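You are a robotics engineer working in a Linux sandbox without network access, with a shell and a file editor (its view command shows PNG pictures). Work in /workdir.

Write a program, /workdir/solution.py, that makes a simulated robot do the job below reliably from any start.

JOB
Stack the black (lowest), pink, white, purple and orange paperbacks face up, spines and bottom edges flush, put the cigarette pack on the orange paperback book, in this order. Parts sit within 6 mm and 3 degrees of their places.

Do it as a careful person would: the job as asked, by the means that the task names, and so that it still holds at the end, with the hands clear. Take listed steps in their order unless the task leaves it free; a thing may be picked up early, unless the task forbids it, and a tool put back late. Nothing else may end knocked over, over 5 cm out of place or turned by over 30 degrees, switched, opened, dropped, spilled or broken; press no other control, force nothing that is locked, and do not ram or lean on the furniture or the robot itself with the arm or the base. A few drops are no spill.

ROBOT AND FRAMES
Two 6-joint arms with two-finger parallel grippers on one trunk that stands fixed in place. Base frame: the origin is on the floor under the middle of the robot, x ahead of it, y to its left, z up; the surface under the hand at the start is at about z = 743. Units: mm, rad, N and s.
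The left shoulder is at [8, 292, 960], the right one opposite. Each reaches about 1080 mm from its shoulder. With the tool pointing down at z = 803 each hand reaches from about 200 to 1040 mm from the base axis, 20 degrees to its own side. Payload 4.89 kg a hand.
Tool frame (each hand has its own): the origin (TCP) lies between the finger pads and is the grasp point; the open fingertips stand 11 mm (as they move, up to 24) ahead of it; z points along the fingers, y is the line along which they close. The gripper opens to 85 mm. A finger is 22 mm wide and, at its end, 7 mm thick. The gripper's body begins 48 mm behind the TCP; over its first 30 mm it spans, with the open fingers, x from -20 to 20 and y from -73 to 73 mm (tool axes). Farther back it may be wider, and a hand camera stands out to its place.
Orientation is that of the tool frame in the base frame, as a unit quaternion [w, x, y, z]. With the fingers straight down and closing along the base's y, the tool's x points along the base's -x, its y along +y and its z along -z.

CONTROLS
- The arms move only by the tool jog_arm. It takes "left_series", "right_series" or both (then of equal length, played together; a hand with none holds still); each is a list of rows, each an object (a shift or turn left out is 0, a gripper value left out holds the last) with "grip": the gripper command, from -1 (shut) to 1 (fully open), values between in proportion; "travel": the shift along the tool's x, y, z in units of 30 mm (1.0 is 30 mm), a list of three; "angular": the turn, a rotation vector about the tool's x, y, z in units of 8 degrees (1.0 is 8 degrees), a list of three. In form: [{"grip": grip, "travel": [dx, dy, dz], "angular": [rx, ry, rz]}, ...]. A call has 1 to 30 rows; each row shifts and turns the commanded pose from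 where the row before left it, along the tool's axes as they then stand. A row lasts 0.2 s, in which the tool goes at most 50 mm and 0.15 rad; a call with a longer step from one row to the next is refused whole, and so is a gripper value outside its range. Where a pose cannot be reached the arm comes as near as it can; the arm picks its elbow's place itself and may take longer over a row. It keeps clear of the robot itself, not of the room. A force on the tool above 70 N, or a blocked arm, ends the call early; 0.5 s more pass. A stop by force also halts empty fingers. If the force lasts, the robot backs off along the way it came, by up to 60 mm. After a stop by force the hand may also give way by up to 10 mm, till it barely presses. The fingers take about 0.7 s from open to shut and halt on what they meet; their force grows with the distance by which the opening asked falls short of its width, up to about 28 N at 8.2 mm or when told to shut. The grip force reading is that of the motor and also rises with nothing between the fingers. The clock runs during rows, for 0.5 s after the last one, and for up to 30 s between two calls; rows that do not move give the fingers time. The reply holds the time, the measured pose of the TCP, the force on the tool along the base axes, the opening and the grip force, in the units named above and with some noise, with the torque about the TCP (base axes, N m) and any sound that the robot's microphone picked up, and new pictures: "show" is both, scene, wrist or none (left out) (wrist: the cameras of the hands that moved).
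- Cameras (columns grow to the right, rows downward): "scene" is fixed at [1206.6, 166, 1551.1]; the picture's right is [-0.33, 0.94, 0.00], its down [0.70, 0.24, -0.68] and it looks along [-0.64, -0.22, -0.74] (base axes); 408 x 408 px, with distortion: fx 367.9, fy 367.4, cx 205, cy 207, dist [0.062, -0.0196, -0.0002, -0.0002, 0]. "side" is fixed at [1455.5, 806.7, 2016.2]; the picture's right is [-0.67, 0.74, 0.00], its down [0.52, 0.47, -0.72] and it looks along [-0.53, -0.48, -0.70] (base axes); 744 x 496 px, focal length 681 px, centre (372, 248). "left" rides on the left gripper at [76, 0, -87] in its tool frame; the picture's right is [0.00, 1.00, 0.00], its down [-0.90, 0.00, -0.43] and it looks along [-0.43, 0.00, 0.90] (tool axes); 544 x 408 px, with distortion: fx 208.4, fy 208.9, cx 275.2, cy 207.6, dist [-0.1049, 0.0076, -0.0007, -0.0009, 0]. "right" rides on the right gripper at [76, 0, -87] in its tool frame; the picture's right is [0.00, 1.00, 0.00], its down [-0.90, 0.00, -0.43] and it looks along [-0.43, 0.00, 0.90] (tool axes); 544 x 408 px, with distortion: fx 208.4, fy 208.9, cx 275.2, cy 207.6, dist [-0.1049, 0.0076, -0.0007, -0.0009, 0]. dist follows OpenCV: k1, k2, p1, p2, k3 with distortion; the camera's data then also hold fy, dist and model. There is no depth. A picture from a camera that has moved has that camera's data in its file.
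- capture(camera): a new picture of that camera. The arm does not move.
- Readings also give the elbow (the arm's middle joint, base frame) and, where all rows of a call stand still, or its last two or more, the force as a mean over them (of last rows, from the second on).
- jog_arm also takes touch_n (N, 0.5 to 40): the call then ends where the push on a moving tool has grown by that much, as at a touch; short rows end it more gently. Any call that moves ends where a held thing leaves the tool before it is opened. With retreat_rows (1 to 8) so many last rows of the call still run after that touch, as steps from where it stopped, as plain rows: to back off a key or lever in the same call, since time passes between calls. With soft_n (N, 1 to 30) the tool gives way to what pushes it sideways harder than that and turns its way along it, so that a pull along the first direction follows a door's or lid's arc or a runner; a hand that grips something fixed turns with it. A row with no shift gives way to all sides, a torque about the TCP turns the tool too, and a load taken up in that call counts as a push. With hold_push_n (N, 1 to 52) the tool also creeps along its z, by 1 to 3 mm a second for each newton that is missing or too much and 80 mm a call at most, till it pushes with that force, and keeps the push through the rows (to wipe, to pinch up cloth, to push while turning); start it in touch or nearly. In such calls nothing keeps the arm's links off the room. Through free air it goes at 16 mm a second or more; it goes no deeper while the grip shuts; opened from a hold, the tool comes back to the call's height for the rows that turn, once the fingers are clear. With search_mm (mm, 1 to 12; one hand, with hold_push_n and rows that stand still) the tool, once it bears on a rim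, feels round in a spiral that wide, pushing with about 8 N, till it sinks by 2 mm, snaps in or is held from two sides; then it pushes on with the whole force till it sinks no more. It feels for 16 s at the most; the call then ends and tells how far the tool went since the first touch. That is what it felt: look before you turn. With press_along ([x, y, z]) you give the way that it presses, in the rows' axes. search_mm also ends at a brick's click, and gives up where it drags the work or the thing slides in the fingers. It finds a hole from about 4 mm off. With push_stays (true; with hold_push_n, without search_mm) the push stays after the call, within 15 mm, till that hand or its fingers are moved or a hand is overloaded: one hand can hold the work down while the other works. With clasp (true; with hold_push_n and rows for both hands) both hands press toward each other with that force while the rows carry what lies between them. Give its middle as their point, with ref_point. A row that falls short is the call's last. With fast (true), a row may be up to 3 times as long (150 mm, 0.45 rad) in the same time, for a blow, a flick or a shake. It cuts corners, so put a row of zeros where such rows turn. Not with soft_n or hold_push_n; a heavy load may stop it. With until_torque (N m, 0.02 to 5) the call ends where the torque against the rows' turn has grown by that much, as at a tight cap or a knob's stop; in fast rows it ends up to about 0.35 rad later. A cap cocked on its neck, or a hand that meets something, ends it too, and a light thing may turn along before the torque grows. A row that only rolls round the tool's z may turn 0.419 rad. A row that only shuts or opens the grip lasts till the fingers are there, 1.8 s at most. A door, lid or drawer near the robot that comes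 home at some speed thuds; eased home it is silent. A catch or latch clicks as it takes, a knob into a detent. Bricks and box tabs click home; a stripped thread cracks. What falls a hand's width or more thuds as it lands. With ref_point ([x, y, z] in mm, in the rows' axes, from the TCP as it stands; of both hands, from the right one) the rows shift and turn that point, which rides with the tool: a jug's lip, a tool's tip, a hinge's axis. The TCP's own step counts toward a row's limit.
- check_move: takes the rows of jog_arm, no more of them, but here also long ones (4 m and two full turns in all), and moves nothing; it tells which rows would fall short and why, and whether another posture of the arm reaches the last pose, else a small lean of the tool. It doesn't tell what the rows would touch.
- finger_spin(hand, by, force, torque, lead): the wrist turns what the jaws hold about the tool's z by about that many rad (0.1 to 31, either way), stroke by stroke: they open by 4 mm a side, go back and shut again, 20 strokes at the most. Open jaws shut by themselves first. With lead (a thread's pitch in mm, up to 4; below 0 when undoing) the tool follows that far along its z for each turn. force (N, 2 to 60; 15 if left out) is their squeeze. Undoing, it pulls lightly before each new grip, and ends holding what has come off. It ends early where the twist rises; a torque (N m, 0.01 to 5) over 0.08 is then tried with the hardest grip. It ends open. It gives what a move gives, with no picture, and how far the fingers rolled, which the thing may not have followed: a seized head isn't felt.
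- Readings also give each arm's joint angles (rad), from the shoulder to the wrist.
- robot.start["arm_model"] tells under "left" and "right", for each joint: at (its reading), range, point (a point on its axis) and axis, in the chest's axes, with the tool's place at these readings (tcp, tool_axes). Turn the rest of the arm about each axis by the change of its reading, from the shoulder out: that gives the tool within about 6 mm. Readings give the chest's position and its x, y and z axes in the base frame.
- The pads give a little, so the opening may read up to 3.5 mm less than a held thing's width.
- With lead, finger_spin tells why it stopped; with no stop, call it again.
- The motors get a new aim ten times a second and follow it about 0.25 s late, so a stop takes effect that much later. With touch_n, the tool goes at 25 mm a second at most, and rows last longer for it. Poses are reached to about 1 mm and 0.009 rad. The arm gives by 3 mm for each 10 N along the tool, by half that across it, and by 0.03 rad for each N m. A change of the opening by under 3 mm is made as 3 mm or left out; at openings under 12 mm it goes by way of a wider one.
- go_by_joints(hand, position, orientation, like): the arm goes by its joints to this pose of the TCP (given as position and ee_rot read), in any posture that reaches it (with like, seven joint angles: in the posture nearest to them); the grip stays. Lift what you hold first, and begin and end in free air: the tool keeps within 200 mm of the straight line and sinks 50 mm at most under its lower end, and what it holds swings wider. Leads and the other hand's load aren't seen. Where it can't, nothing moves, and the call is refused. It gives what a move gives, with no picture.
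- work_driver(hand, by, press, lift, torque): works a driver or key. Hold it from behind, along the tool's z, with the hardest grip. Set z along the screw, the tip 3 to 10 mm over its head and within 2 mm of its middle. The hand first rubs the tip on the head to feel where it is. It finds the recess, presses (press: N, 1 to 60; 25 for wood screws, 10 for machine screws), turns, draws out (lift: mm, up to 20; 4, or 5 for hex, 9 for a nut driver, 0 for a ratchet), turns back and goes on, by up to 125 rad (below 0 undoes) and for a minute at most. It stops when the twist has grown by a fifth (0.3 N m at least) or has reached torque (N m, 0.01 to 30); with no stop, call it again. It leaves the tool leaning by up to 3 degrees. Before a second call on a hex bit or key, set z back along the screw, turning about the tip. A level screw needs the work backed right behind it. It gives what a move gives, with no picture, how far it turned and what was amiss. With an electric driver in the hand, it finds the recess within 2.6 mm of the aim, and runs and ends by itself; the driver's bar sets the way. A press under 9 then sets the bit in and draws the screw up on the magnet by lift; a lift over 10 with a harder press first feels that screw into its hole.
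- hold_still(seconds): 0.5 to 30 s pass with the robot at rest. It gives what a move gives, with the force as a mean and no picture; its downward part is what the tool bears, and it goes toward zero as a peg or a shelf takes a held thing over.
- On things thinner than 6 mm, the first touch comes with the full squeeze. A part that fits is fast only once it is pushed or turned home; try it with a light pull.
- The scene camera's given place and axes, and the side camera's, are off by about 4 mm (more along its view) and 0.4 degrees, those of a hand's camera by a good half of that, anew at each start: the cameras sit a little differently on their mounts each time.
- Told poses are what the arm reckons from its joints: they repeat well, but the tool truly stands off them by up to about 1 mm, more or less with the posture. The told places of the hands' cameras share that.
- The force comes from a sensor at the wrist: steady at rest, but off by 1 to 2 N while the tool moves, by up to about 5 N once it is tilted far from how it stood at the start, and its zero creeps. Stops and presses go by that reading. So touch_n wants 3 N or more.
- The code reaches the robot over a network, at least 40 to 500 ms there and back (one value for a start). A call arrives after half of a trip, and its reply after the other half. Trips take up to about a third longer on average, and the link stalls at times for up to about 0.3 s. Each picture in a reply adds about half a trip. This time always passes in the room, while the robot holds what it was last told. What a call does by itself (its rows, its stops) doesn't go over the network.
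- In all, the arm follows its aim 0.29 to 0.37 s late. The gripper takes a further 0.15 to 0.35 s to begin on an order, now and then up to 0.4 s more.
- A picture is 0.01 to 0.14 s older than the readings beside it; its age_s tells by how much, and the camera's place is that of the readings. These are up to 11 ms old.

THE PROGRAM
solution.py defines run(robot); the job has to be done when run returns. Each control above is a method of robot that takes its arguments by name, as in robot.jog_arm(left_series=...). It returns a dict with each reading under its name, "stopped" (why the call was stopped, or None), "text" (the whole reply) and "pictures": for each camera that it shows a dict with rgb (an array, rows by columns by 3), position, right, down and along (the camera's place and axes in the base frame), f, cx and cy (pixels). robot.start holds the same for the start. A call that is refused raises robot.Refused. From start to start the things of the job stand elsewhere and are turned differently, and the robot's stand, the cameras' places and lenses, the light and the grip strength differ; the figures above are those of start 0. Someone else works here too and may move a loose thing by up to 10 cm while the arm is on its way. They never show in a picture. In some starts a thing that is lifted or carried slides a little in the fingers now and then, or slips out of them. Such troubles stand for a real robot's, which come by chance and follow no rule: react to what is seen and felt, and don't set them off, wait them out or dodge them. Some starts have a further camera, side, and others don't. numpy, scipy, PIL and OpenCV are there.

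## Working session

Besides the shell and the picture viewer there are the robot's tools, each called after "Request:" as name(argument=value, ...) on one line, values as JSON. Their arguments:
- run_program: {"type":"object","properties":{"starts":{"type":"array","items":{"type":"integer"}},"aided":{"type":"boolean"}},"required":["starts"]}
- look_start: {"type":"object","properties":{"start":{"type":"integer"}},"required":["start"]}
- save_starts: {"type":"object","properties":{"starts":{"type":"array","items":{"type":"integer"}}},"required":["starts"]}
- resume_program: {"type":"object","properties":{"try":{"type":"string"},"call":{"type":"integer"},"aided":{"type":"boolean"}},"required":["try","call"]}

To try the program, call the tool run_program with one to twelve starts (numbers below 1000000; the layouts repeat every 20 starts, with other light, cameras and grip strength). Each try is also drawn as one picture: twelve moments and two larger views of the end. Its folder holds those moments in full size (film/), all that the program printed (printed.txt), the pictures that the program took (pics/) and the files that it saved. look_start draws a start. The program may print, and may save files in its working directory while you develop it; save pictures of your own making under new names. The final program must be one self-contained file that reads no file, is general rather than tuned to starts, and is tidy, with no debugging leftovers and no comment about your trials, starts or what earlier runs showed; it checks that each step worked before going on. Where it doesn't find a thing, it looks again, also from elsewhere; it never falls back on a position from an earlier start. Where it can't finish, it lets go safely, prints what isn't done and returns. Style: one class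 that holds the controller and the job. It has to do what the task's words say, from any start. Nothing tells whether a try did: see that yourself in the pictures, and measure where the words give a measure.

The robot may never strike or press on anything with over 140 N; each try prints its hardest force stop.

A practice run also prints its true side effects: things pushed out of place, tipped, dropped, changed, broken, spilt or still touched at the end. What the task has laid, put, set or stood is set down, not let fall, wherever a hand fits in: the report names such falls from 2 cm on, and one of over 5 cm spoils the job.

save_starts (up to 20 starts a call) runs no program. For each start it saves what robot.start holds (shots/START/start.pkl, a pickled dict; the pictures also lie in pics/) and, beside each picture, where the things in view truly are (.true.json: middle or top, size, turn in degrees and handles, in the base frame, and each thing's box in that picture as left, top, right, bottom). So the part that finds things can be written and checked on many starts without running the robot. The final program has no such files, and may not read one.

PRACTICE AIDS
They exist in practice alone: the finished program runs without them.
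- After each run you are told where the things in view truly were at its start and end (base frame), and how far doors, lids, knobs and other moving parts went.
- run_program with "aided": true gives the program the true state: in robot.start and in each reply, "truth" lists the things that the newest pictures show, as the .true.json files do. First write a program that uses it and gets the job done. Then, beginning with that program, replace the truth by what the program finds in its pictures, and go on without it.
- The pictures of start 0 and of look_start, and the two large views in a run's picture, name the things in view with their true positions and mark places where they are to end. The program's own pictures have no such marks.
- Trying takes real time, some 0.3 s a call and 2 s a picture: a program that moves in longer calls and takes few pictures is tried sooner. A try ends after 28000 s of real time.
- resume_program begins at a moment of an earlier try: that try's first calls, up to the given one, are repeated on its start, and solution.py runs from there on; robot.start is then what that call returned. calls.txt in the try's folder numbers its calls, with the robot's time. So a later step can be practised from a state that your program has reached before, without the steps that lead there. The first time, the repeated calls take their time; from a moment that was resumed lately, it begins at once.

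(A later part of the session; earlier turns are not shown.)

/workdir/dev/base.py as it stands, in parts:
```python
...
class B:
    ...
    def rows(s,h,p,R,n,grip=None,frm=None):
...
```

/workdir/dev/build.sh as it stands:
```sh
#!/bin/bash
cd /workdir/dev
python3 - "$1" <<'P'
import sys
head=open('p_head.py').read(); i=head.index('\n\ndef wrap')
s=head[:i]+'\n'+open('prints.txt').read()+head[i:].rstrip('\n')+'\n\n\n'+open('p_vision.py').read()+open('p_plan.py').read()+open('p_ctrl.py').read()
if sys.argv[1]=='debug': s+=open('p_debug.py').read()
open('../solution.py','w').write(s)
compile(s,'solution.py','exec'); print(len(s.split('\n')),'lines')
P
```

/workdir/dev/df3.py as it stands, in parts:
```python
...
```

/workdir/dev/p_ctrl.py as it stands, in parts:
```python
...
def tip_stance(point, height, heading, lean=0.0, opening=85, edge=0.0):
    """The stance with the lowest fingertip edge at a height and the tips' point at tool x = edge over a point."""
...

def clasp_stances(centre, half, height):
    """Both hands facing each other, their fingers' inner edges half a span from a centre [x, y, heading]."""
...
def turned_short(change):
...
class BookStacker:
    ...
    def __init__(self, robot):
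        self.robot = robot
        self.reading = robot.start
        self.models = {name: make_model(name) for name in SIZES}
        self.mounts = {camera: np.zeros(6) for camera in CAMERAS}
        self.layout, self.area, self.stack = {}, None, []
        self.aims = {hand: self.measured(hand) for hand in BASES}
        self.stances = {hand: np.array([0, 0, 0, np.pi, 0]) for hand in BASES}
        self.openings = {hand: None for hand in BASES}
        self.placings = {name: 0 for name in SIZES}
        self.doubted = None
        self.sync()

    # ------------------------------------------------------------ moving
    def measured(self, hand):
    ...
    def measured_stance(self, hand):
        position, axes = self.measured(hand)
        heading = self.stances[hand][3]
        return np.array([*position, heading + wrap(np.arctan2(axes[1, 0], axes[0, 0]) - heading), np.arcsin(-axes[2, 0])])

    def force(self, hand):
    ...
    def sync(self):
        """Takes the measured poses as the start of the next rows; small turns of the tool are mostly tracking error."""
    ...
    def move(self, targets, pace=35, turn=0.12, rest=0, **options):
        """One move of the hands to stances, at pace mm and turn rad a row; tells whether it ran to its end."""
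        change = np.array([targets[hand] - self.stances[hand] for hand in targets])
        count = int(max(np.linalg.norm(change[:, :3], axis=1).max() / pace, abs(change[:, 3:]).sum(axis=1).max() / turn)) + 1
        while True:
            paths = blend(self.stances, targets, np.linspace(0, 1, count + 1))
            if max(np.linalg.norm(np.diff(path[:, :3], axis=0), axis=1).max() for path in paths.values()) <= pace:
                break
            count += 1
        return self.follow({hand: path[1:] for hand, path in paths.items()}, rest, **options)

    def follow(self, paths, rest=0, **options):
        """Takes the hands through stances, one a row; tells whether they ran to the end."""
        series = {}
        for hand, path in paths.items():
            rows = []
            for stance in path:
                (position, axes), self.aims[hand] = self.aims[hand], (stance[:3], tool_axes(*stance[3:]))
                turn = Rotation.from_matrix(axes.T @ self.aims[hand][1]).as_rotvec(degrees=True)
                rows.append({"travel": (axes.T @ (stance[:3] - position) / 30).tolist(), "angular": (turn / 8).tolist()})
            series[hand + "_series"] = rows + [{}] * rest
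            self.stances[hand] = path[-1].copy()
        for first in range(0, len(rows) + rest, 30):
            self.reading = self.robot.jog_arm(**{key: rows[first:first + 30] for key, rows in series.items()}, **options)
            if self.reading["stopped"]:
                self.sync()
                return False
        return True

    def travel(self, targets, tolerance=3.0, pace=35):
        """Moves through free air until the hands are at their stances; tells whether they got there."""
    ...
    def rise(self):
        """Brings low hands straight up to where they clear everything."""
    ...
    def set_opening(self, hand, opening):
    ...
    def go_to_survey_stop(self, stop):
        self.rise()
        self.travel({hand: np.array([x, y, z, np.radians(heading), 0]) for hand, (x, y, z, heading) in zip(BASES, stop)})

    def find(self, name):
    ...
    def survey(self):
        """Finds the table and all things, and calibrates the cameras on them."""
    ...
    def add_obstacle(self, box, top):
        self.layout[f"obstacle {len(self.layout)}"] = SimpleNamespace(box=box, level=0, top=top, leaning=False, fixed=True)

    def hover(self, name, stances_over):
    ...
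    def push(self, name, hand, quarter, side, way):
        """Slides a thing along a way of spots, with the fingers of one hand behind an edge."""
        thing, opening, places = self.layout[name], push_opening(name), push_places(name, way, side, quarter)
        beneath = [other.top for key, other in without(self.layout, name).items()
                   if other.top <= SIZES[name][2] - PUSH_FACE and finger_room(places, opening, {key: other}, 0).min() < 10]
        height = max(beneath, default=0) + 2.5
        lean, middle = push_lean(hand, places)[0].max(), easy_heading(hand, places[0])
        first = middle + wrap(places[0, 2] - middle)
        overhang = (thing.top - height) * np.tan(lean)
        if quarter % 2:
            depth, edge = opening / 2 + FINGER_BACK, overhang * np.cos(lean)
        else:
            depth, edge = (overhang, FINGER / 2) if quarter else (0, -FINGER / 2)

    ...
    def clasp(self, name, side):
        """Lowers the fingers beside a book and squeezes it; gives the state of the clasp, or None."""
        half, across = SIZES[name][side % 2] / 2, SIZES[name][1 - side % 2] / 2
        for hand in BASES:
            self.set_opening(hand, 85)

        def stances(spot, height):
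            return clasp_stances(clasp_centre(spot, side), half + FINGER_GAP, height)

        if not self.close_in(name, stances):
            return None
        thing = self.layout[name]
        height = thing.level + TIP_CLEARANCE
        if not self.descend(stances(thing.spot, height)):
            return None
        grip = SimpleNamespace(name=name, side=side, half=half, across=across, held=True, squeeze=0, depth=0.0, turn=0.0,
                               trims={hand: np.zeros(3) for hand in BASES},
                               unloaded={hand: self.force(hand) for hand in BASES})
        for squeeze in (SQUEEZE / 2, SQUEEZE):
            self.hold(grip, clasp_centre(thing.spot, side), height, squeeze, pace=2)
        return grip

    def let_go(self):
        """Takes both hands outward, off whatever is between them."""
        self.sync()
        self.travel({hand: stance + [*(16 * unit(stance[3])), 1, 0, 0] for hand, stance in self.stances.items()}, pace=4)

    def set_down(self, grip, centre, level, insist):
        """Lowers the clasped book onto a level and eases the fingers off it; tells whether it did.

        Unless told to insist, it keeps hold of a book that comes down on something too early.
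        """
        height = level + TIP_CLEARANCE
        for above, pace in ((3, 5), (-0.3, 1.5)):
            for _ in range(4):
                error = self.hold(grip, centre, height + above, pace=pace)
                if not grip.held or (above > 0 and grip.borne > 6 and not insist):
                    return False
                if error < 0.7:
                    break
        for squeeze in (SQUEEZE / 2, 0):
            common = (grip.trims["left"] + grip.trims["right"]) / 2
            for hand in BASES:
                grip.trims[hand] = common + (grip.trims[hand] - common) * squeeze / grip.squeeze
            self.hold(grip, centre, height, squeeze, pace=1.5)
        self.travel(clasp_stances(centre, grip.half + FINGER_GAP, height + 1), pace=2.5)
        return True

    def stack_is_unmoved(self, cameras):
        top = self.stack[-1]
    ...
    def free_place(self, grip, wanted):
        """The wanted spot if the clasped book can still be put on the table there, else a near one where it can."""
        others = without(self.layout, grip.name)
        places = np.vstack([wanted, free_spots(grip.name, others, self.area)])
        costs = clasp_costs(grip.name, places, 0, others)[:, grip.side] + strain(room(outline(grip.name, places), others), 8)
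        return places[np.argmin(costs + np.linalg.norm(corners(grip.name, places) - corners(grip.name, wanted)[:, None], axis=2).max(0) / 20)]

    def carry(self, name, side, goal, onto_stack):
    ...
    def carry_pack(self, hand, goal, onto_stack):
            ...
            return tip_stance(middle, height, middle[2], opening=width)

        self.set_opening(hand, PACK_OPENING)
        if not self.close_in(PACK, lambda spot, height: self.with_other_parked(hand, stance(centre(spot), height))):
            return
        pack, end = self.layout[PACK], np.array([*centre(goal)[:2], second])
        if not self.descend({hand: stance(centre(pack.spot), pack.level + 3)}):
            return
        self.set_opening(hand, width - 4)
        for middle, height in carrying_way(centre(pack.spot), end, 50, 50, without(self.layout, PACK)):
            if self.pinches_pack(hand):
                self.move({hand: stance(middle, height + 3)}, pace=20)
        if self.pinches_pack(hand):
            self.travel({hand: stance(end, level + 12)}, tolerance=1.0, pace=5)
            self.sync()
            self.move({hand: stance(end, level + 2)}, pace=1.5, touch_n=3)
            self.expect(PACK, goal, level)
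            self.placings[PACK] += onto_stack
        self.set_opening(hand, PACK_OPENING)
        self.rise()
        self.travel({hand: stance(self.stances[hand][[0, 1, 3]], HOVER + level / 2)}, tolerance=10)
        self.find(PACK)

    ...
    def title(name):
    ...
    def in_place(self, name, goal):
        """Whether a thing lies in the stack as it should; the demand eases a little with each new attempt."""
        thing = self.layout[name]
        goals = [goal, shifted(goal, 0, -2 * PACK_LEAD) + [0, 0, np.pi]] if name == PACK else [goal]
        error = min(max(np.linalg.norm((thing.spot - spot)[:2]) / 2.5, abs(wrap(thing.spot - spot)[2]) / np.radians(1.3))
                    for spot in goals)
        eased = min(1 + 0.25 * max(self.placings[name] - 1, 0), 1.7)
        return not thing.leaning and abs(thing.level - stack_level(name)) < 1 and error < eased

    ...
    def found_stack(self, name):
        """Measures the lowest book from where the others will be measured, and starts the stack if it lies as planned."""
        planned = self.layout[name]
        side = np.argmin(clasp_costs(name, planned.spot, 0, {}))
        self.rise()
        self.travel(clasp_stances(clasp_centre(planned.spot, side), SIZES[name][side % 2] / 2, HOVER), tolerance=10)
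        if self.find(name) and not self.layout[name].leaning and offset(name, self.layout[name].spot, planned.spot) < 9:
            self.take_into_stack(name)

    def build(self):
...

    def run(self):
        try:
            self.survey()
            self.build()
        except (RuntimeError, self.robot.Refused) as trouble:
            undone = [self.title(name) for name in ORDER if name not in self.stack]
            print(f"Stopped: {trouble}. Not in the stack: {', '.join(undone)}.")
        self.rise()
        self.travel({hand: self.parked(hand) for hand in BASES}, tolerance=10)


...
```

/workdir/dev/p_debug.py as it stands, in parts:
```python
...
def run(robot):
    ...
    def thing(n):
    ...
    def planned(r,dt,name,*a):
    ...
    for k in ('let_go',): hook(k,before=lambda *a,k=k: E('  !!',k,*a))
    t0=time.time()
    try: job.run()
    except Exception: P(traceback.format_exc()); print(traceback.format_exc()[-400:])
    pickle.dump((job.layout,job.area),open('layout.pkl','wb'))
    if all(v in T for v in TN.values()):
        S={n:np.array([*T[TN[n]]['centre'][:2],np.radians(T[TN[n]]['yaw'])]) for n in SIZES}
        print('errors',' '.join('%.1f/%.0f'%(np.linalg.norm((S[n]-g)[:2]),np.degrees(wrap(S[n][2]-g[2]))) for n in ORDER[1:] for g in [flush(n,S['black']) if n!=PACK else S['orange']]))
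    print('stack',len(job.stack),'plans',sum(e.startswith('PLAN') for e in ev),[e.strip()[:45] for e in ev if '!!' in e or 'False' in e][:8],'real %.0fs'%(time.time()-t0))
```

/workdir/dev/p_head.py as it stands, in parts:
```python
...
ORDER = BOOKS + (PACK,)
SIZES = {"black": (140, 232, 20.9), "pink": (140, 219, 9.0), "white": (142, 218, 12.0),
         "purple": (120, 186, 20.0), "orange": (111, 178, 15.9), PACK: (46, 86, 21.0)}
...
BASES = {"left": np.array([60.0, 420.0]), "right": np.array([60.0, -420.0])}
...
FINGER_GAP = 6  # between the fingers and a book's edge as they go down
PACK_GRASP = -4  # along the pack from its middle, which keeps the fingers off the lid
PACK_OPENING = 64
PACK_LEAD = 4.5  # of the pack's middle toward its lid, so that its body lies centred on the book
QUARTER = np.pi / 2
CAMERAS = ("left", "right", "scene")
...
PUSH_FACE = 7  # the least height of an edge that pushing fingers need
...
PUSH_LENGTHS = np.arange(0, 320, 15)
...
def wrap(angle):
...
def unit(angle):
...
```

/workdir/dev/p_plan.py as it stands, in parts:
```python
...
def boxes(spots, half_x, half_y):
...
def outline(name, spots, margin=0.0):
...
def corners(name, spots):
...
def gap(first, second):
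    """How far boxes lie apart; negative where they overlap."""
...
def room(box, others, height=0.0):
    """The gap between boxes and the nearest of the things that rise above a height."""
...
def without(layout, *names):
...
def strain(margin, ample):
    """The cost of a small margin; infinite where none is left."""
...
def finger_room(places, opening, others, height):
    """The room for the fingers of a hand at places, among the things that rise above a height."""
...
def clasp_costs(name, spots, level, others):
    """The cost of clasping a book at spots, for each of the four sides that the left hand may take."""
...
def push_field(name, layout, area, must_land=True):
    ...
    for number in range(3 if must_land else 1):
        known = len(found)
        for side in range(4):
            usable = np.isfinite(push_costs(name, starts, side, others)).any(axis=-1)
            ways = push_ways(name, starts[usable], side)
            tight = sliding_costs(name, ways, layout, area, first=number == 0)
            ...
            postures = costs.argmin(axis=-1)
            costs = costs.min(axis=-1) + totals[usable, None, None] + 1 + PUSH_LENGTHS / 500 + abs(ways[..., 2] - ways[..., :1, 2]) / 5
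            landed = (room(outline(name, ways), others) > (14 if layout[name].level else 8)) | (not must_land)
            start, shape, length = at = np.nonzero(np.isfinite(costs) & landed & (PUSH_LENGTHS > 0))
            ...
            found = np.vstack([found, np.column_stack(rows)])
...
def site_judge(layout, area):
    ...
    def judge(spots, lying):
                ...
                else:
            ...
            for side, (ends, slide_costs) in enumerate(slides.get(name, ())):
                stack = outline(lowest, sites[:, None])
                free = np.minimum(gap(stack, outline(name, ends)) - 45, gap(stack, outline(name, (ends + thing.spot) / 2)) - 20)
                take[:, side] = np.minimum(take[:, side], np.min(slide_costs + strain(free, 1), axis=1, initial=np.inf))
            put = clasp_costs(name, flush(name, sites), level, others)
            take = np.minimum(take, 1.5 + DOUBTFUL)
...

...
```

```bash
cd /workdir/dev; cp p_ctrl.py p_ctrl_v4.py; cp p_plan.py p_plan_v4.py; cp p_head.py p_head_v4.py
python3 - <<'P'
def sub(fn, pairs):
    s=open(fn).read()
    for a,b in pairs:
        assert s.count(a)==1,(fn,a,s.count(a))
        s=s.replace(a,b)
    open(fn,'w').write(s)
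sub('p_plan.py',[
("""            costs = costs.min(axis=-1) + totals[usable, None, None] + 1 + PUSH_LENGTHS / 500 + abs(ways[..., 2] - ways[..., :1, 2]) / 5
""","""            effort = 1 + PUSH_LENGTHS / 500 + abs(ways[..., 2] - ways[..., :1, 2]) / 5
            costs = costs.min(axis=-1) + totals[usable, None, None] + effort
"""),
("""                stack = outline(lowest, sites[:, None])
                free = np.minimum(gap(stack, outline(name, ends)) - 45, gap(stack, outline(name, (ends + thing.spot) / 2)) - 20)
                take[:, side] = np.minimum(take[:, side], np.min(slide_costs + strain(free, 1), axis=1, initial=np.inf))
""","""                stack, midway = outline(lowest, sites[:, None]), (ends + thing.spot) / 2
                free = np.minimum(gap(stack, outline(name, ends)) - 45, gap(stack, outline(name, midway)) - 20)
                take[:, side] = np.minimum(take[:, side], np.min(slide_costs + strain(free, 1), axis=1, initial=np.inf))
"""),
])
sub('p_head.py',[("PACK_OPENING = 64\n","PACK_OPENING = 64\nPACK_PINCH = 42\n")])
sub('p_ctrl.py',[
("""        position, axes = self.measured(hand)
        heading = self.stances[hand][3]
        return np.array([*position, heading + wrap(np.arctan2(axes[1, 0], axes[0, 0]) - heading), np.arcsin(-axes[2, 0])])
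""","""        position, axes = self.measured(hand)
        heading = self.stances[hand][3] + wrap(np.arctan2(axes[1, 0], axes[0, 0]) - self.stances[hand][3])
        return np.array([*position, heading, np.arcsin(-axes[2, 0])])
"""),
("""        change = np.array([targets[hand] - self.stances[hand] for hand in targets])
        count = int(max(np.linalg.norm(change[:, :3], axis=1).max() / pace, abs(change[:, 3:]).sum(axis=1).max() / turn)) + 1
""","""        changes = [targets[hand] - self.stances[hand] for hand in targets]
        count = int(max(max(np.linalg.norm(change[:3]) / pace, abs(change[3:]).sum() / turn) for change in changes)) + 1
"""),
("""                turn = Rotation.from_matrix(axes.T @ self.aims[hand][1]).as_rotvec(degrees=True)
                rows.append({"travel": (axes.T @ (stance[:3] - position) / 30).tolist(), "angular": (turn / 8).tolist()})
""","""                shift = axes.T @ (stance[:3] - position)
                turn = Rotation.from_matrix(axes.T @ self.aims[hand][1]).as_rotvec(degrees=True)
                rows.append({"travel": (shift / 30).tolist(), "angular": (turn / 8).tolist()})
"""),
("""            self.reading = self.robot.jog_arm(**{key: rows[first:first + 30] for key, rows in series.items()}, **options)
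""","""            part = {key: rows[first:first + 30] for key, rows in series.items()}
            self.reading = self.robot.jog_arm(**part, **options)
"""),
("""        self.travel({hand: np.array([x, y, z, np.radians(heading), 0]) for hand, (x, y, z, heading) in zip(BASES, stop)})
""","""        self.travel({hand: np.array([*place, np.radians(heading), 0]) for hand, (*place, heading) in zip(BASES, stop)})
"""),
("""        self.layout[f"obstacle {len(self.layout)}"] = SimpleNamespace(box=box, level=0, top=top, leaning=False, fixed=True)
""","""        obstacle = SimpleNamespace(box=box, level=0, top=top, leaning=False, fixed=True)
        self.layout[f"obstacle {len(self.layout)}"] = obstacle
"""),
("""        beneath = [other.top for key, other in without(self.layout, name).items()
                   if other.top <= SIZES[name][2] - PUSH_FACE and finger_room(places, opening, {key: other}, 0).min() < 10]
""","""        thin = {key: other for key, other in self.layout.items() if other.top <= SIZES[name][2] - PUSH_FACE}
        beneath = [other.top for key, other in thin.items() if finger_room(places, opening, {key: other}, 0).min() < 10]
"""),
("""        grip = SimpleNamespace(name=name, side=side, half=half, across=across, held=True, squeeze=0, depth=0.0, turn=0.0,
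                               trims={hand: np.zeros(3) for hand in BASES},
                               unloaded={hand: self.force(hand) for hand in BASES})
""","""        grip = self.grip = SimpleNamespace(
            name=name, side=side, half=half, across=across, held=True, squeeze=0, depth=0.0, turn=0.0,
            trims={hand: np.zeros(3) for hand in BASES}, unloaded={hand: self.force(hand) for hand in BASES})
"""),
("""        self.travel({hand: stance + [*(16 * unit(stance[3])), 1, 0, 0] for hand, stance in self.stances.items()}, pace=4)
""","""        apart = {hand: stance + [*(16 * unit(stance[3])), 1, 0, 0] for hand, stance in self.stances.items()}
        self.travel(apart, pace=4)
        self.grip = None
"""),
("""        self.travel(clasp_stances(centre, grip.half + FINGER_GAP, height + 1), pace=2.5)
        return True
""","""        self.travel(clasp_stances(centre, grip.half + FINGER_GAP, height + 1), pace=2.5)
        self.grip = None
        return True
"""),
("""        costs = clasp_costs(grip.name, places, 0, others)[:, grip.side] + strain(room(outline(grip.name, places), others), 8)
        return places[np.argmin(costs + np.linalg.norm(corners(grip.name, places) - corners(grip.name, wanted)[:, None], axis=2).max(0) / 20)]
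""","""        shifts = np.linalg.norm(corners(grip.name, places) - corners(grip.name, wanted)[:, None], axis=2).max(axis=0)
        costs = clasp_costs(grip.name, places, 0, others)[:, grip.side] + shifts / 20
        return places[np.argmin(costs + strain(room(outline(grip.name, places), others), 8))]
"""),
("""        error = min(max(np.linalg.norm((thing.spot - spot)[:2]) / 2.5, abs(wrap(thing.spot - spot)[2]) / np.radians(1.3))
                    for spot in goals)
""","""        misses = [turned_short(thing.spot - spot) for spot in goals]
        error = min(max(np.linalg.norm(miss[:2]) / 2.5, np.degrees(abs(miss[2])) / 1.3) for miss in misses)
"""),
('''        """Measures the lowest book from where the others will be measured, and starts the stack if it lies as planned."""
''','''        """Measures the lowest book as the others will be measured, and starts the stack if it lies as planned."""
'''),
("""        self.doubted = None
        self.sync()
""","""        self.doubted, self.grip = None, None
        self.sync()
"""),
("        self.set_opening(hand, width - 4)\n","        self.set_opening(hand, PACK_PINCH)\n"),
("HOVER + level / 2)}","HOVER + level / 4)}"),
("""    def run(self):
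        try:
            self.survey()
            self.build()
        except (RuntimeError, self.robot.Refused) as trouble:
            undone = [self.title(name) for name in ORDER if name not in self.stack]
            print(f"Stopped: {trouble}. Not in the stack: {', '.join(undone)}.")
        self.rise()
""",'''    def unload(self):
        """Lowers what the hands still hold onto what lies beneath it, and lets go."""
        grip = self.grip
        if grip is not None:
            box, others = boxes(grip.centre, grip.half, grip.across), without(self.layout, grip.name).values()
            level = max([thing.top for thing in others if thing.top < grip.height and gap(box, thing.box) < 0] + [0])
            if not self.set_down(grip, grip.centre, level, insist=True):
                self.let_go()
        for hand in BASES:
            if self.openings[hand] == PACK_PINCH:
                self.sync()
                stance = self.stances[hand]
                self.move({hand: tip_stance(stance, 2, stance[3], opening=PACK_PINCH)}, pace=3, touch_n=4)
                self.set_opening(hand, PACK_OPENING)

    def run(self):
        try:
            self.survey()
            self.build()
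        except Exception as trouble:
            undone = [self.title(name) for name in ORDER if name not in self.stack]
            print(f"Stopped: {trouble}. Not in the stack: {', '.join(undone)}.")
            self.unload()
        self.rise()
'''),
])
P
awk 'length>120{print FILENAME": "FNR": "length}' p_head.py p_vision.py p_plan.py p_ctrl.py prints.txt
sed -i "s/if '!!' in e or 'False' in e\]/if '!!' in e or ' False' in e[:30]]/" p_debug.py
bash build.sh debug; for s in 1 2; do grep -E "FAIL" /tmp/s$s.txt | cut -c1-330; done
```

```text
1555 lines
0 1 FAIL 11 33s/8s bl:ro1[160  66  41] bl:ri3[-58 -85  15] bl:ri1[ 15 244  58] site[ 762 -203  212] pi:S3(-31>32) wh:ri2[-46   7   6] wh:S3(-7>32) pu:C2(-7>-45) pu:S3(44>32) or:S3(34>32) <pack moved [-10. -42.]> FAIL pack
```

```bash
cd /workdir/dev; python3 df3.py 0_1
```

```text
0_1 pack {'black': array([ 762., -203.,  212.]), 'pink': array([ 758., -198.,  212.]), 'white': array([ 757., -198.,  212.]), 'purple': array([ 758., -178.,  212.]), 'orange': array([ 759., -171.,  212.]), 'pack': array([ 865., -147., -114.])}
```

View /workdir/dev/m.png

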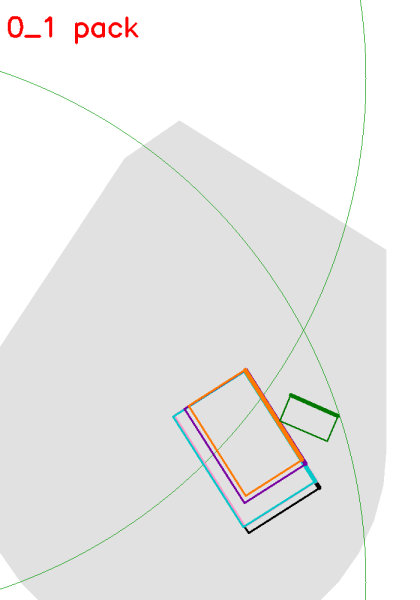

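Request:
run_program(starts=[300,301,302,303,304,305,306,307,308,309])

```text
start 300: the program ran to its end; ended at 439 s after 233 calls; force stops 0; side effects: none; picture: runs/021_start300/film.png
truly, at the start (base frame, mm): black paperback book middle [627.0, -433.0, 755.0], turned 99.0 degrees; pale pink paperback book middle [563.0, -343.0, 745.0], turned 149.0 degrees; white paperback book middle [448.0, -193.0, 746.0], turned 167.0 degrees; purple paperback book middle [605.0, 34.0, 748.0], turned 92.0 degrees; orange paperback book middle [629.0, 217.0, 747.0], turned 67.0 degrees; cigarette pack middle [871.0, -117.0, 753.0], turned -128.0 degrees; cover of the black paperback book middle [628.0, -434.0, 771.0], turned to -0.0 degrees (shut 0.0, open 180.0); front half of the black paperback book middle [627.0, -433.0, 765.0], turned to -0.0 degrees (shut 0.0, open 180.0); cover of the pale pink paperback book middle [563.0, -343.0, 751.0], turned to -0.0 degrees (shut 0.0, open 180.0); front half of the pale pink paperback book middle [563.0, -343.0, 749.0], turned to -0.0 degrees (shut 0.0, open 180.0); cover of the purple paperback book middle [605.0, 34.0, 762.0], turned to -0.0 degrees (shut 0.0, open 180.0); front half of the purple paperback book middle [605.0, 34.0, 757.0], turned to -0.0 degrees (shut 0.0, open 180.0); cover of the orange paperback book middle [629.0, 217.0, 758.0], turned to -0.0 degrees (shut 0.0, open 180.0); front half of the orange paperback book middle [629.0, 217.0, 754.0], turned to -0.0 degrees (shut 0.0, open 180.0); cover of the white paperback book middle [448.0, -193.0, 754.0], turned to -0.0 degrees (shut 0.0, open 180.0); front half of the white paperback book middle [448.0, -193.0, 751.0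], turned to -0.0 degrees (shut 0.0, open 180.0)
truly, at the end (base frame, mm): black paperback book middle [735.0, -130.0, 748.0], turned 145.0 degrees; pale pink paperback book middle [739.0, -126.0, 766.0], turned 145.0 degrees; white paperback book middle [738.0, -124.0, 776.0], turned 145.0 degrees; purple paperback book middle [756.0, -116.0, 790.0], turned 145.0 degrees; orange paperback book middle [762.0, -116.0, 809.0], turned 145.0 degrees; cigarette pack middle [764.0, -115.0, 831.0], turned 145.0 degrees; wooden book rack middle [505.0, 560.0, 808.0], turned -180.0 degrees; book middle [515.0, 635.0, 857.0], turned 90.0 degrees; cover of the yellow paperback book middle [752.0, 412.0, 775.0], turned to -0.0 degrees (shut 0.0, open 180.0); front half of the yellow paperback book middle [752.0, 412.0, 772.0], turned to -0.0 degrees (shut 0.0, open 180.0); yellow paperback book middle [752.0, 412.0, 765.0], turned 86.0 degrees; cover of the blue paperback book middle [750.0, 415.0, 760.0], turned to -0.0 degrees (shut 0.0, open 180.0); front half of the blue paperback book middle [750.0, 415.0, 756.0], turned to -0.0 degrees (shut 0.0, open 180.0); cigarette pack lid middle [740.0, -149.0, 834.0], turned to -0.0 degrees (shut 0.0, open 150.0); blue paperback book middle [750.0, 415.0, 747.0], turned 94.0 degrees; cover of the white paperback book middle [738.0, -124.0, 784.0], turned to -0.0 degrees (shut 0.0, open 180.0)
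truly, parts that move: cover of the black paperback book turns from 0 (shut) to 180 (open) degrees: -0 at the start, -0 to -0 on the way, -0 at the end; front half of the black paperback book turns from 0 (shut) to 180 (open) degrees: -0 at the start, -0 to -0 on the way, -0 at the end; cover of the pale pink paperback book turns from 0 (shut) to 180 (open) degrees: -0 at the start, -0 to -0 on the way, -0 at the end; front half of the pale pink paperback book turns from 0 (shut) to 180 (open) degrees: -0 at the start, -0 to -0 on the way, -0 at the end; cover of the purple paperback book turns from 0 (shut) to 180 (open) degrees: -0 at the start, -0 to -0 on the way, -0 at the end; front half of the purple paperback book turns from 0 (shut) to 180 (open) degrees: -0 at the start, -0 to -0 on the way, -0 at the end; cover of the orange paperback book turns from 0 (shut) to 180 (open) degrees: -0 at the start, -0 to -0 on the way, -0 at the end; front half of the orange paperback book turns from 0 (shut) to 180 (open) degrees: -0 at the start, -0 to -0 on the way, -0 at the end
stack 6 plans 9 [] real 884s

start 301: the program ran to its end; ended at 442 s after 246 calls; force stops 0; side effects: none; picture: runs/021_start301/film.png
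truly, at the start (base frame, mm): black paperback book middle [578.0, -283.0, 755.0], turned 104.0 degrees; pale pink paperback book middle [506.0, -199.0, 745.0], turned 154.0 degrees; white paperback book middle [411.0, -42.0, 746.0], turned 161.0 degrees; purple paperback book middle [522.0, 209.0, 748.0], turned -84.0 degrees; orange paperback book middle [525.0, 391.0, 747.0], turned -87.0 degrees; cigarette pack middle [764.0, -20.0, 753.0], turned 65.0 degrees; cover of the black paperback book middle [579.0, -283.0, 771.0], turned to -0.0 degrees (shut 0.0, open 180.0); front half of the black paperback book middle [579.0, -283.0, 765.0], turned to -0.0 degrees (shut 0.0, open 180.0); cover of the orange paperback book middle [525.0, 391.0, 758.0], turned to -0.0 degrees (shut 0.0, open 180.0); cover of the purple paperback book middle [522.0, 209.0, 762.0], turned to -0.0 degrees (shut 0.0, open 180.0); front half of the orange paperback book middle [525.0, 391.0, 754.0], turned to -0.0 degrees (shut 0.0, open 180.0); front half of the purple paperback book middle [522.0, 209.0, 757.0], turned to -0.0 degrees (shut 0.0, open 180.0); cover of the pale pink paperback book middle [506.0, -199.0, 751.0], turned to -0.0 degrees (shut 0.0, open 180.0); front half of the pale pink paperback book middle [506.0, -199.0, 749.0], turned to -0.0 degrees (shut 0.0, open 180.0); cover of the yellow paperback book middle [702.0, 562.0, 775.0], turned to -0.0 degrees (shut 0.0, open 180.0); front half of the yellow paperback book middle [702.0, 562.0, 772.0], turned to -0.0 degrees (shut 0.0, open 180.0)
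truly, at the end (base frame, mm): black paperback book middle [760.0, -39.0, 748.0], turned -135.0 degrees; pale pink paperback book middle [756.0, -33.0, 766.0], turned -135.0 degrees; white paperback book middle [755.0, -34.0, 776.0], turned -135.0 degrees; purple paperback book middle [750.0, -17.0, 790.0], turned -136.0 degrees; orange paperback book middle [751.0, -12.0, 809.0], turned -135.0 degrees; cigarette pack middle [750.0, -8.0, 831.0], turned -135.0 degrees; cover of the yellow paperback book middle [702.0, 562.0, 775.0], turned to -0.0 degrees (shut 0.0, open 180.0); front half of the yellow paperback book middle [702.0, 562.0, 772.0], turned to -0.0 degrees (shut 0.0, open 180.0); yellow paperback book middle [702.0, 562.0, 765.0], turned 86.0 degrees; cover of the blue paperback book middle [700.0, 565.0, 760.0], turned to -0.0 degrees (shut 0.0, open 180.0); front half of the blue paperback book middle [700.0, 565.0, 756.0], turned to -0.0 degrees (shut 0.0, open 180.0); blue paperback book middle [700.0, 565.0, 747.0], turned 94.0 degrees; wooden book rack middle [455.0, 710.0, 808.0], turned 180.0 degrees
truly, parts that move: cover of the black paperback book turns from 0 (shut) to 180 (open) degrees: -0 at the start, -0 to -0 on the way, -0 at the end; front half of the black paperback book turns from 0 (shut) to 180 (open) degrees: -0 at the start, -0 to -0 on the way, -0 at the end; cover of the orange paperback book turns from 0 (shut) to 180 (open) degrees: -0 at the start, -0 to -0 on the way, -0 at the end; cover of the purple paperback book turns from 0 (shut) to 180 (open) degrees: -0 at the start, -0 to -0 on the way, -0 at the end; front half of the orange paperback book turns from 0 (shut) to 180 (open) degrees: -0 at the start, -0 to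 -0 on the way, -0 at the end; front half of the purple paperback book turns from 0 (shut) to 180 (open) degrees: -0 at the start, -0 to -0 on the way, -0 at the end; cover of the pale pink paperback book turns from 0 (shut) to 180 (open) degrees: -0 at the start, -0 to -0 on the way, -0 at the end; front half of the pale pink paperback book turns from 0 (shut) to 180 (open) degrees: -0 at the start, -0 to -0 on the way, -0 at the end
stack 6 plans 9 [] real 862s

start 302: the program ran to its end; ended at 548 s after 284 calls; force stops 0; side effects: none; picture: runs/021_start302/film.png
truly, at the start (base frame, mm): black paperback book middle [729.0, -242.0, 755.0], turned 108.0 degrees; pale pink paperback book middle [652.0, -162.0, 745.0], turned 158.0 degrees; white paperback book middle [463.0, -63.0, 746.0], turned 165.0 degrees; purple paperback book middle [651.0, 177.0, 748.0], turned 78.0 degrees; orange paperback book middle [580.0, 413.0, 747.0], turned -144.0 degrees; cigarette pack middle [870.0, 63.0, 753.0], turned 149.0 degrees; cover of the purple paperback book middle [651.0, 177.0, 762.0], turned to -0.0 degrees (shut 0.0, open 180.0); front half of the purple paperback book middle [651.0, 177.0, 757.0], turned to -0.0 degrees (shut 0.0, open 180.0); cover of the black paperback book middle [730.0, -242.0, 771.0], turned to -0.0 degrees (shut 0.0, open 180.0); cover of the orange paperback book middle [580.0, 413.0, 758.0], turned to -0.0 degrees (shut 0.0, open 180.0); front half of the black paperback book middle [730.0, -242.0, 765.0], turned to -0.0 degrees (shut 0.0, open 180.0); front half of the orange paperback book middle [580.0, 413.0, 754.0], turned to -0.0 degrees (shut 0.0, open 180.0); cover of the pale pink paperback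 book middle [652.0, -162.0, 751.0], turned to -0.0 degrees (shut 0.0, open 180.0); front half of the pale pink paperback book middle [652.0, -162.0, 749.0], turned to -0.0 degrees (shut 0.0, open 180.0); cover of the white paperback book middle [463.0, -63.0, 754.0], turned to -0.0 degrees (shut 0.0, open 180.0); front half of the white paperback book middle [463.0, -63.0, 751.0], turned to -0.0 degrees (shut 0.0, open 180.0)
truly, at the end (base frame, mm): black paperback book middle [838.0, -127.0, 748.0], turned -178.0 degrees; pale pink paperback book middle [838.0, -121.0, 766.0], turned -178.0 degrees; white paperback book middle [837.0, -120.0, 776.0], turned -178.0 degrees; purple paperback book middle [848.0, -104.0, 790.0], turned -178.0 degrees; orange paperback book middle [852.0, -99.0, 809.0], turned -178.0 degrees; cigarette pack middle [852.0, -100.0, 831.0], turned -178.0 degrees; wooden book rack middle [555.0, 710.0, 808.0], turned -180.0 degrees; cover of the yellow paperback book middle [802.0, 562.0, 775.0], turned to -0.0 degrees (shut 0.0, open 180.0); front half of the yellow paperback book middle [802.0, 562.0, 772.0], turned to -0.0 degrees (shut 0.0, open 180.0); yellow paperback book middle [802.0, 562.0, 765.0], turned 86.0 degrees; cover of the blue paperback book middle [800.0, 565.0, 760.0], turned to -0.0 degrees (shut 0.0, open 180.0); front half of the blue paperback book middle [800.0, 565.0, 756.0], turned to -0.0 degrees (shut 0.0, open 180.0)
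truly, parts that move: cover of the purple paperback book turns from 0 (shut) to 180 (open) degrees: -0 at the start, -0 to -0 on the way, -0 at the end; front half of the purple paperback book turns from 0 (shut) to 180 (open) degrees: -0 at the start, -0 to -0 on the way, -0 at the end; cover of the black paperback book turns from 0 (shut) to 180 (open) degrees: -0 at the start, -0 to -0 on the way, -0 at the end; cover of the orange paperback book turns from 0 (shut) to 180 (open) degrees: -0 at the start, -0 to -0 on the way, -0 at the end; front half of the black paperback book turns from 0 (shut) to 180 (open) degrees: -0 at the start, -0 to -0 on the way, -0 at the end; front half of the orange paperback book turns from 0 (shut) to 180 (open) degrees: -0 at the start, -0 to -0 on the way, -0 at the end; cover of the pale pink paperback book turns from 0 (shut) to 180 (open) degrees: -0 at the start, -0 to -0 on the way, -0 at the end; front half of the pale pink paperback book turns from 0 (shut) to 180 (open) degrees: -0 at the start, -0 to -0 on the way, -0 at the end
stack 6 plans 12 [] real 971s

start 303: the program ran to its end; ended at 454 s after 282 calls; force stops 0; side effects: none; picture: runs/021_start303/film.png
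truly, at the start (base frame, mm): black paperback book middle [618.0, -244.0, 755.0], turned 91.0 degrees; pale pink paperback book middle [568.0, -145.0, 745.0], turned 141.0 degrees; white paperback book middle [429.0, -7.0, 746.0], turned 150.0 degrees; purple paperback book middle [565.0, 211.0, 748.0], turned 91.0 degrees; orange paperback book middle [581.0, 397.0, 747.0], turned 126.0 degrees; cigarette pack middle [853.0, 59.0, 753.0], turned 143.0 degrees; cover of the black paperback book middle [619.0, -245.0, 771.0], turned to -0.0 degrees (shut 0.0, open 180.0); cover of the purple paperback book middle [565.0, 211.0, 762.0], turned to -0.0 degrees (shut 0.0, open 180.0); front half of the black paperback book middle [618.0, -244.0, 765.0], turned to -0.0 degrees (shut 0.0, open 180.0); front half of the purple paperback book middle [565.0, 211.0, 757.0], turned to -0.0 degrees (shut 0.0, open 180.0); cover of the pale pink paperback book middle [568.0, -145.0, 751.0], turned to -0.0 degrees (shut 0.0, open 180.0); front half of the pale pink paperback book middle [568.0, -145.0, 749.0], turned to -0.0 degrees (shut 0.0, open 180.0); cover of the orange paperback book middle [581.0, 397.0, 758.0], turned to -0.0 degrees (shut 0.0, open 180.0); front half of the orange paperback book middle [581.0, 397.0, 754.0], turned to -0.0 degrees (shut 0.0, open 180.0); cover of the white paperback book middle [429.0, -7.0, 754.0], turned to -0.0 degrees (shut 0.0, open 180.0); front half of the white paperback book middle [429.0, -7.0, 751.0], turned to -0.0 degrees (shut 0.0, open 180.0)
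truly, at the end (base frame, mm): black paperback book middle [788.0, -121.0, 748.0], turned 163.0 degrees; pale pink paperback book middle [790.0, -116.0, 766.0], turned 163.0 degrees; white paperback book middle [789.0, -115.0, 776.0], turned 163.0 degrees; purple paperback book middle [803.0, -103.0, 790.0], turned 163.0 degrees; orange paperback book middle [810.0, -100.0, 809.0], turned 163.0 degrees; cigarette pack middle [810.0, -100.0, 831.0], turned 163.0 degrees; cigarette pack lid middle [798.0, -140.0, 834.0], turned to -0.0 degrees (shut 0.0, open 150.0); cover of the yellow paperback book middle [752.0, 612.0, 775.0], turned to -0.0 degrees (shut 0.0, open 180.0); front half of the yellow paperback book middle [752.0, 612.0, 772.0], turned to -0.0 degrees (shut 0.0, open 180.0); yellow paperback book middle [752.0, 612.0, 765.0], turned 86.0 degrees; cover of the white paperback book middle [789.0, -115.0, 784.0], turned to -0.0 degrees (shut 0.0, open 180.0); front half of the white paperback book middle [789.0, -115.0, 781.0], turned to -0.0 degrees (shut 0.0, open 180.0); cover of the blue paperback book middle [750.0, 615.0, 760.0], turned to -0.0 degrees (shut 0.0, open 180.0); front half of the blue paperback book middle [750.0, 615.0, 756.0], turned to -0.0 degrees (shut 0.0, open 180.0); cover of the pale pink paperback book middle [790.0, -116.0, 772.0], turned to -0.0 degrees (shut 0.0, open 180.0); cover of the black paperback book middle [788.0, -121.0, 763.0], turned to -0.0 degrees (shut 0.0, open 180.0)
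truly, parts that move: cover of the black paperback book turns from 0 (shut) to 180 (open) degrees: -0 at the start, -0 to -0 on the way, -0 at the end; cover of the purple paperback book turns from 0 (shut) to 180 (open) degrees: -0 at the start, -0 to -0 on the way, -0 at the end; front half of the black paperback book turns from 0 (shut) to 180 (open) degrees: -0 at the start, -0 to -0 on the way, -0 at the end; front half of the purple paperback book turns from 0 (shut) to 180 (open) degrees: -0 at the start, -0 to -0 on the way, -0 at the end; cover of the pale pink paperback book turns from 0 (shut) to 180 (open) degrees: -0 at the start, -0 to -0 on the way, -0 at the end; front half of the pale pink paperback book turns from 0 (shut) to 180 (open) degrees: -0 at the start, -0 to -0 on the way, -0 at the end; cover of the orange paperback book turns from 0 (shut) to 180 (open) degrees: -0 at the start, -0 to -0 on the way, -0 at the end; front half of the orange paperback book turns from 0 (shut) to 180 (open) degrees: -0 at the start, -0 to -0 on the way, -0 at the end
stack 6 plans 11 ['in_place orange False off 3.5 [ 2.6 -0.2  0.5'] real 877s

start 304: the program ran to its end; ended at 467 s after 268 calls; force stops 0; side effects: none; picture: runs/021_start304/film.png
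truly, at the start (base frame, mm): black paperback book middle [595.0, -384.0, 755.0], turned 88.0 degrees; pale pink paperback book middle [550.0, -283.0, 745.0], turned 138.0 degrees; white paperback book middle [410.0, -158.0, 746.0], turned 157.0 degrees; purple paperback book middle [618.0, 16.0, 748.0], turned -5.0 degrees; orange paperback book middle [602.0, 296.0, 747.0], turned 72.0 degrees; cigarette pack middle [851.0, 3.0, 753.0], turned -158.0 degrees; cover of the purple paperback book middle [618.0, 16.0, 762.0], turned to -0.0 degrees (shut 0.0, open 180.0); front half of the purple paperback book middle [618.0, 16.0, 757.0], turned to -0.0 degrees (shut 0.0, open 180.0); cover of the black paperback book middle [596.0, -385.0, 771.0], turned to -0.0 degrees (shut 0.0, open 180.0); front half of the black paperback book middle [595.0, -384.0, 765.0], turned to -0.0 degrees (shut 0.0, open 180.0); cover of the pale pink paperback book middle [550.0, -283.0, 751.0], turned to -0.0 degrees (shut 0.0, open 180.0); cover of the orange paperback book middle [602.0, 296.0, 758.0], turned to -0.0 degrees (shut 0.0, open 180.0); front half of the pale pink paperback book middle [550.0, -283.0, 749.0], turned to -0.0 degrees (shut 0.0, open 180.0); front half of the orange paperback book middle [602.0, 296.0, 754.0], turned to -0.0 degrees (shut 0.0, open 180.0); cigarette pack lid middle [867.0, -36.0, 756.0], turned to -0.0 degrees (shut 0.0, open 150.0); cover of the white paperback book middle [410.0, -158.0, 754.0], turned to -0.0 degrees (shut 0.0, open 180.0)
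truly, at the end (base frame, mm): black paperback book middle [636.0, -199.0, 748.0], turned 118.0 degrees; pale pink paperback book middle [641.0, -198.0, 766.0], turned 118.0 degrees; white paperback book middle [641.0, -197.0, 776.0], turned 118.0 degrees; purple paperback book middle [659.0, -198.0, 790.0], turned 118.0 degrees; orange paperback book middle [665.0, -200.0, 809.0], turned 118.0 degrees; cigarette pack middle [667.0, -199.0, 831.0], turned 118.0 degrees; cigarette pack lid middle [630.0, -219.0, 834.0], turned to -0.0 degrees (shut 0.0, open 150.0); cover of the orange paperback book middle [665.0, -200.0, 820.0], turned to -0.0 degrees (shut 0.0, open 180.0); front half of the orange paperback book middle [665.0, -200.0, 816.0], turned to -0.0 degrees (shut 0.0, open 180.0); cover of the purple paperback book middle [659.0, -198.0, 804.0], turned to -0.0 degrees (shut 0.0, open 180.0); cover of the white paperback book middle [641.0, -197.0, 784.0], turned to -0.0 degrees (shut 0.0, open 180.0); front half of the purple paperback book middle [659.0, -198.0, 799.0], turned to -0.0 degrees (shut 0.0, open 180.0); front half of the white paperback book middle [641.0, -197.0, 781.0], turned to -0.0 degrees (shut 0.0, open 180.0); cover of the pale pink paperback book middle [641.0, -198.0, 772.0], turned to -0.0 degrees (shut 0.0, open 180.0); front half of the pale pink paperback book middle [641.0, -198.0, 770.0], turned to -0.0 degrees (shut 0.0, open 180.0); cover of the black paperback book middle [636.0, -199.0, 763.0], turned to -0.0 degrees (shut 0.0, open 180.0)
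truly, parts that move: cover of the purple paperback book turns from 0 (shut) to 180 (open) degrees: -0 at the start, -0 to -0 on the way, -0 at the end; front half of the purple paperback book turns from 0 (shut) to 180 (open) degrees: -0 at the start, -0 to -0 on the way, -0 at the end; cover of the black paperback book turns from 0 (shut) to 180 (open) degrees: -0 at the start, -0 to -0 on the way, -0 at the end; front half of the black paperback book turns from 0 (shut) to 180 (open) degrees: -0 at the start, -0 to -0 on the way, -0 at the end; cover of the pale pink paperback book turns from 0 (shut) to 180 (open) degrees: -0 at the start, -0 to -0 on the way, -0 at the end; cover of the orange paperback book turns from 0 (shut) to 180 (open) degrees: -0 at the start, -0 to -0 on the way, -0 at the end; front half of the pale pink paperback book turns from 0 (shut) to 180 (open) degrees: -0 at the start, -0 to -0 on the way, -0 at the end; front half of the orange paperback book turns from 0 (shut) to 180 (open) degrees: -0 at the start, -0 to -0 on the way, -0 at the end
stack 6 plans 11 [] real 975s

start 305: the program ran to its end; ended at 420 s after 232 calls; force stops 0; side effects: none; picture: runs/021_start305/film.png
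truly, at the start (base frame, mm): black paperback book middle [691.0, -293.0, 755.0], turned 93.0 degrees; pale pink paperback book middle [638.0, -196.0, 745.0], turned 143.0 degrees; white paperback book middle [477.0, -45.0, 746.0], turned 152.0 degrees; purple paperback book middle [620.0, 208.0, 748.0], turned 75.0 degrees; orange paperback book middle [659.0, 392.0, 747.0], turned 83.0 degrees; cigarette pack middle [833.0, 13.0, 753.0], turned 49.0 degrees; cover of the black paperback book middle [692.0, -294.0, 771.0], turned to -0.0 degrees (shut 0.0, open 180.0); front half of the black paperback book middle [692.0, -294.0, 765.0], turned to -0.0 degrees (shut 0.0, open 180.0); cover of the purple paperback book middle [620.0, 208.0, 762.0], turned to -0.0 degrees (shut 0.0, open 180.0); front half of the purple paperback book middle [620.0, 208.0, 757.0], turned to -0.0 degrees (shut 0.0, open 180.0); cover of the pale pink paperback book middle [638.0, -196.0, 751.0], turned to -0.0 degrees (shut 0.0, open 180.0); front half of the pale pink paperback book middle [638.0, -196.0, 749.0], turned to -0.0 degrees (shut 0.0, open 180.0); cover of the orange paperback book middle [659.0, 392.0, 758.0], turned to -0.0 degrees (shut 0.0, open 180.0); front half of the orange paperback book middle [659.0, 392.0, 754.0], turned to -0.0 degrees (shut 0.0, open 180.0); cigarette pack lid middle [801.0, 40.0, 756.0], turned to -0.0 degrees (shut 0.0, open 150.0); cover of the white paperback book middle [477.0, -45.0, 754.0], turned to -0.0 degrees (shut 0.0, open 180.0)
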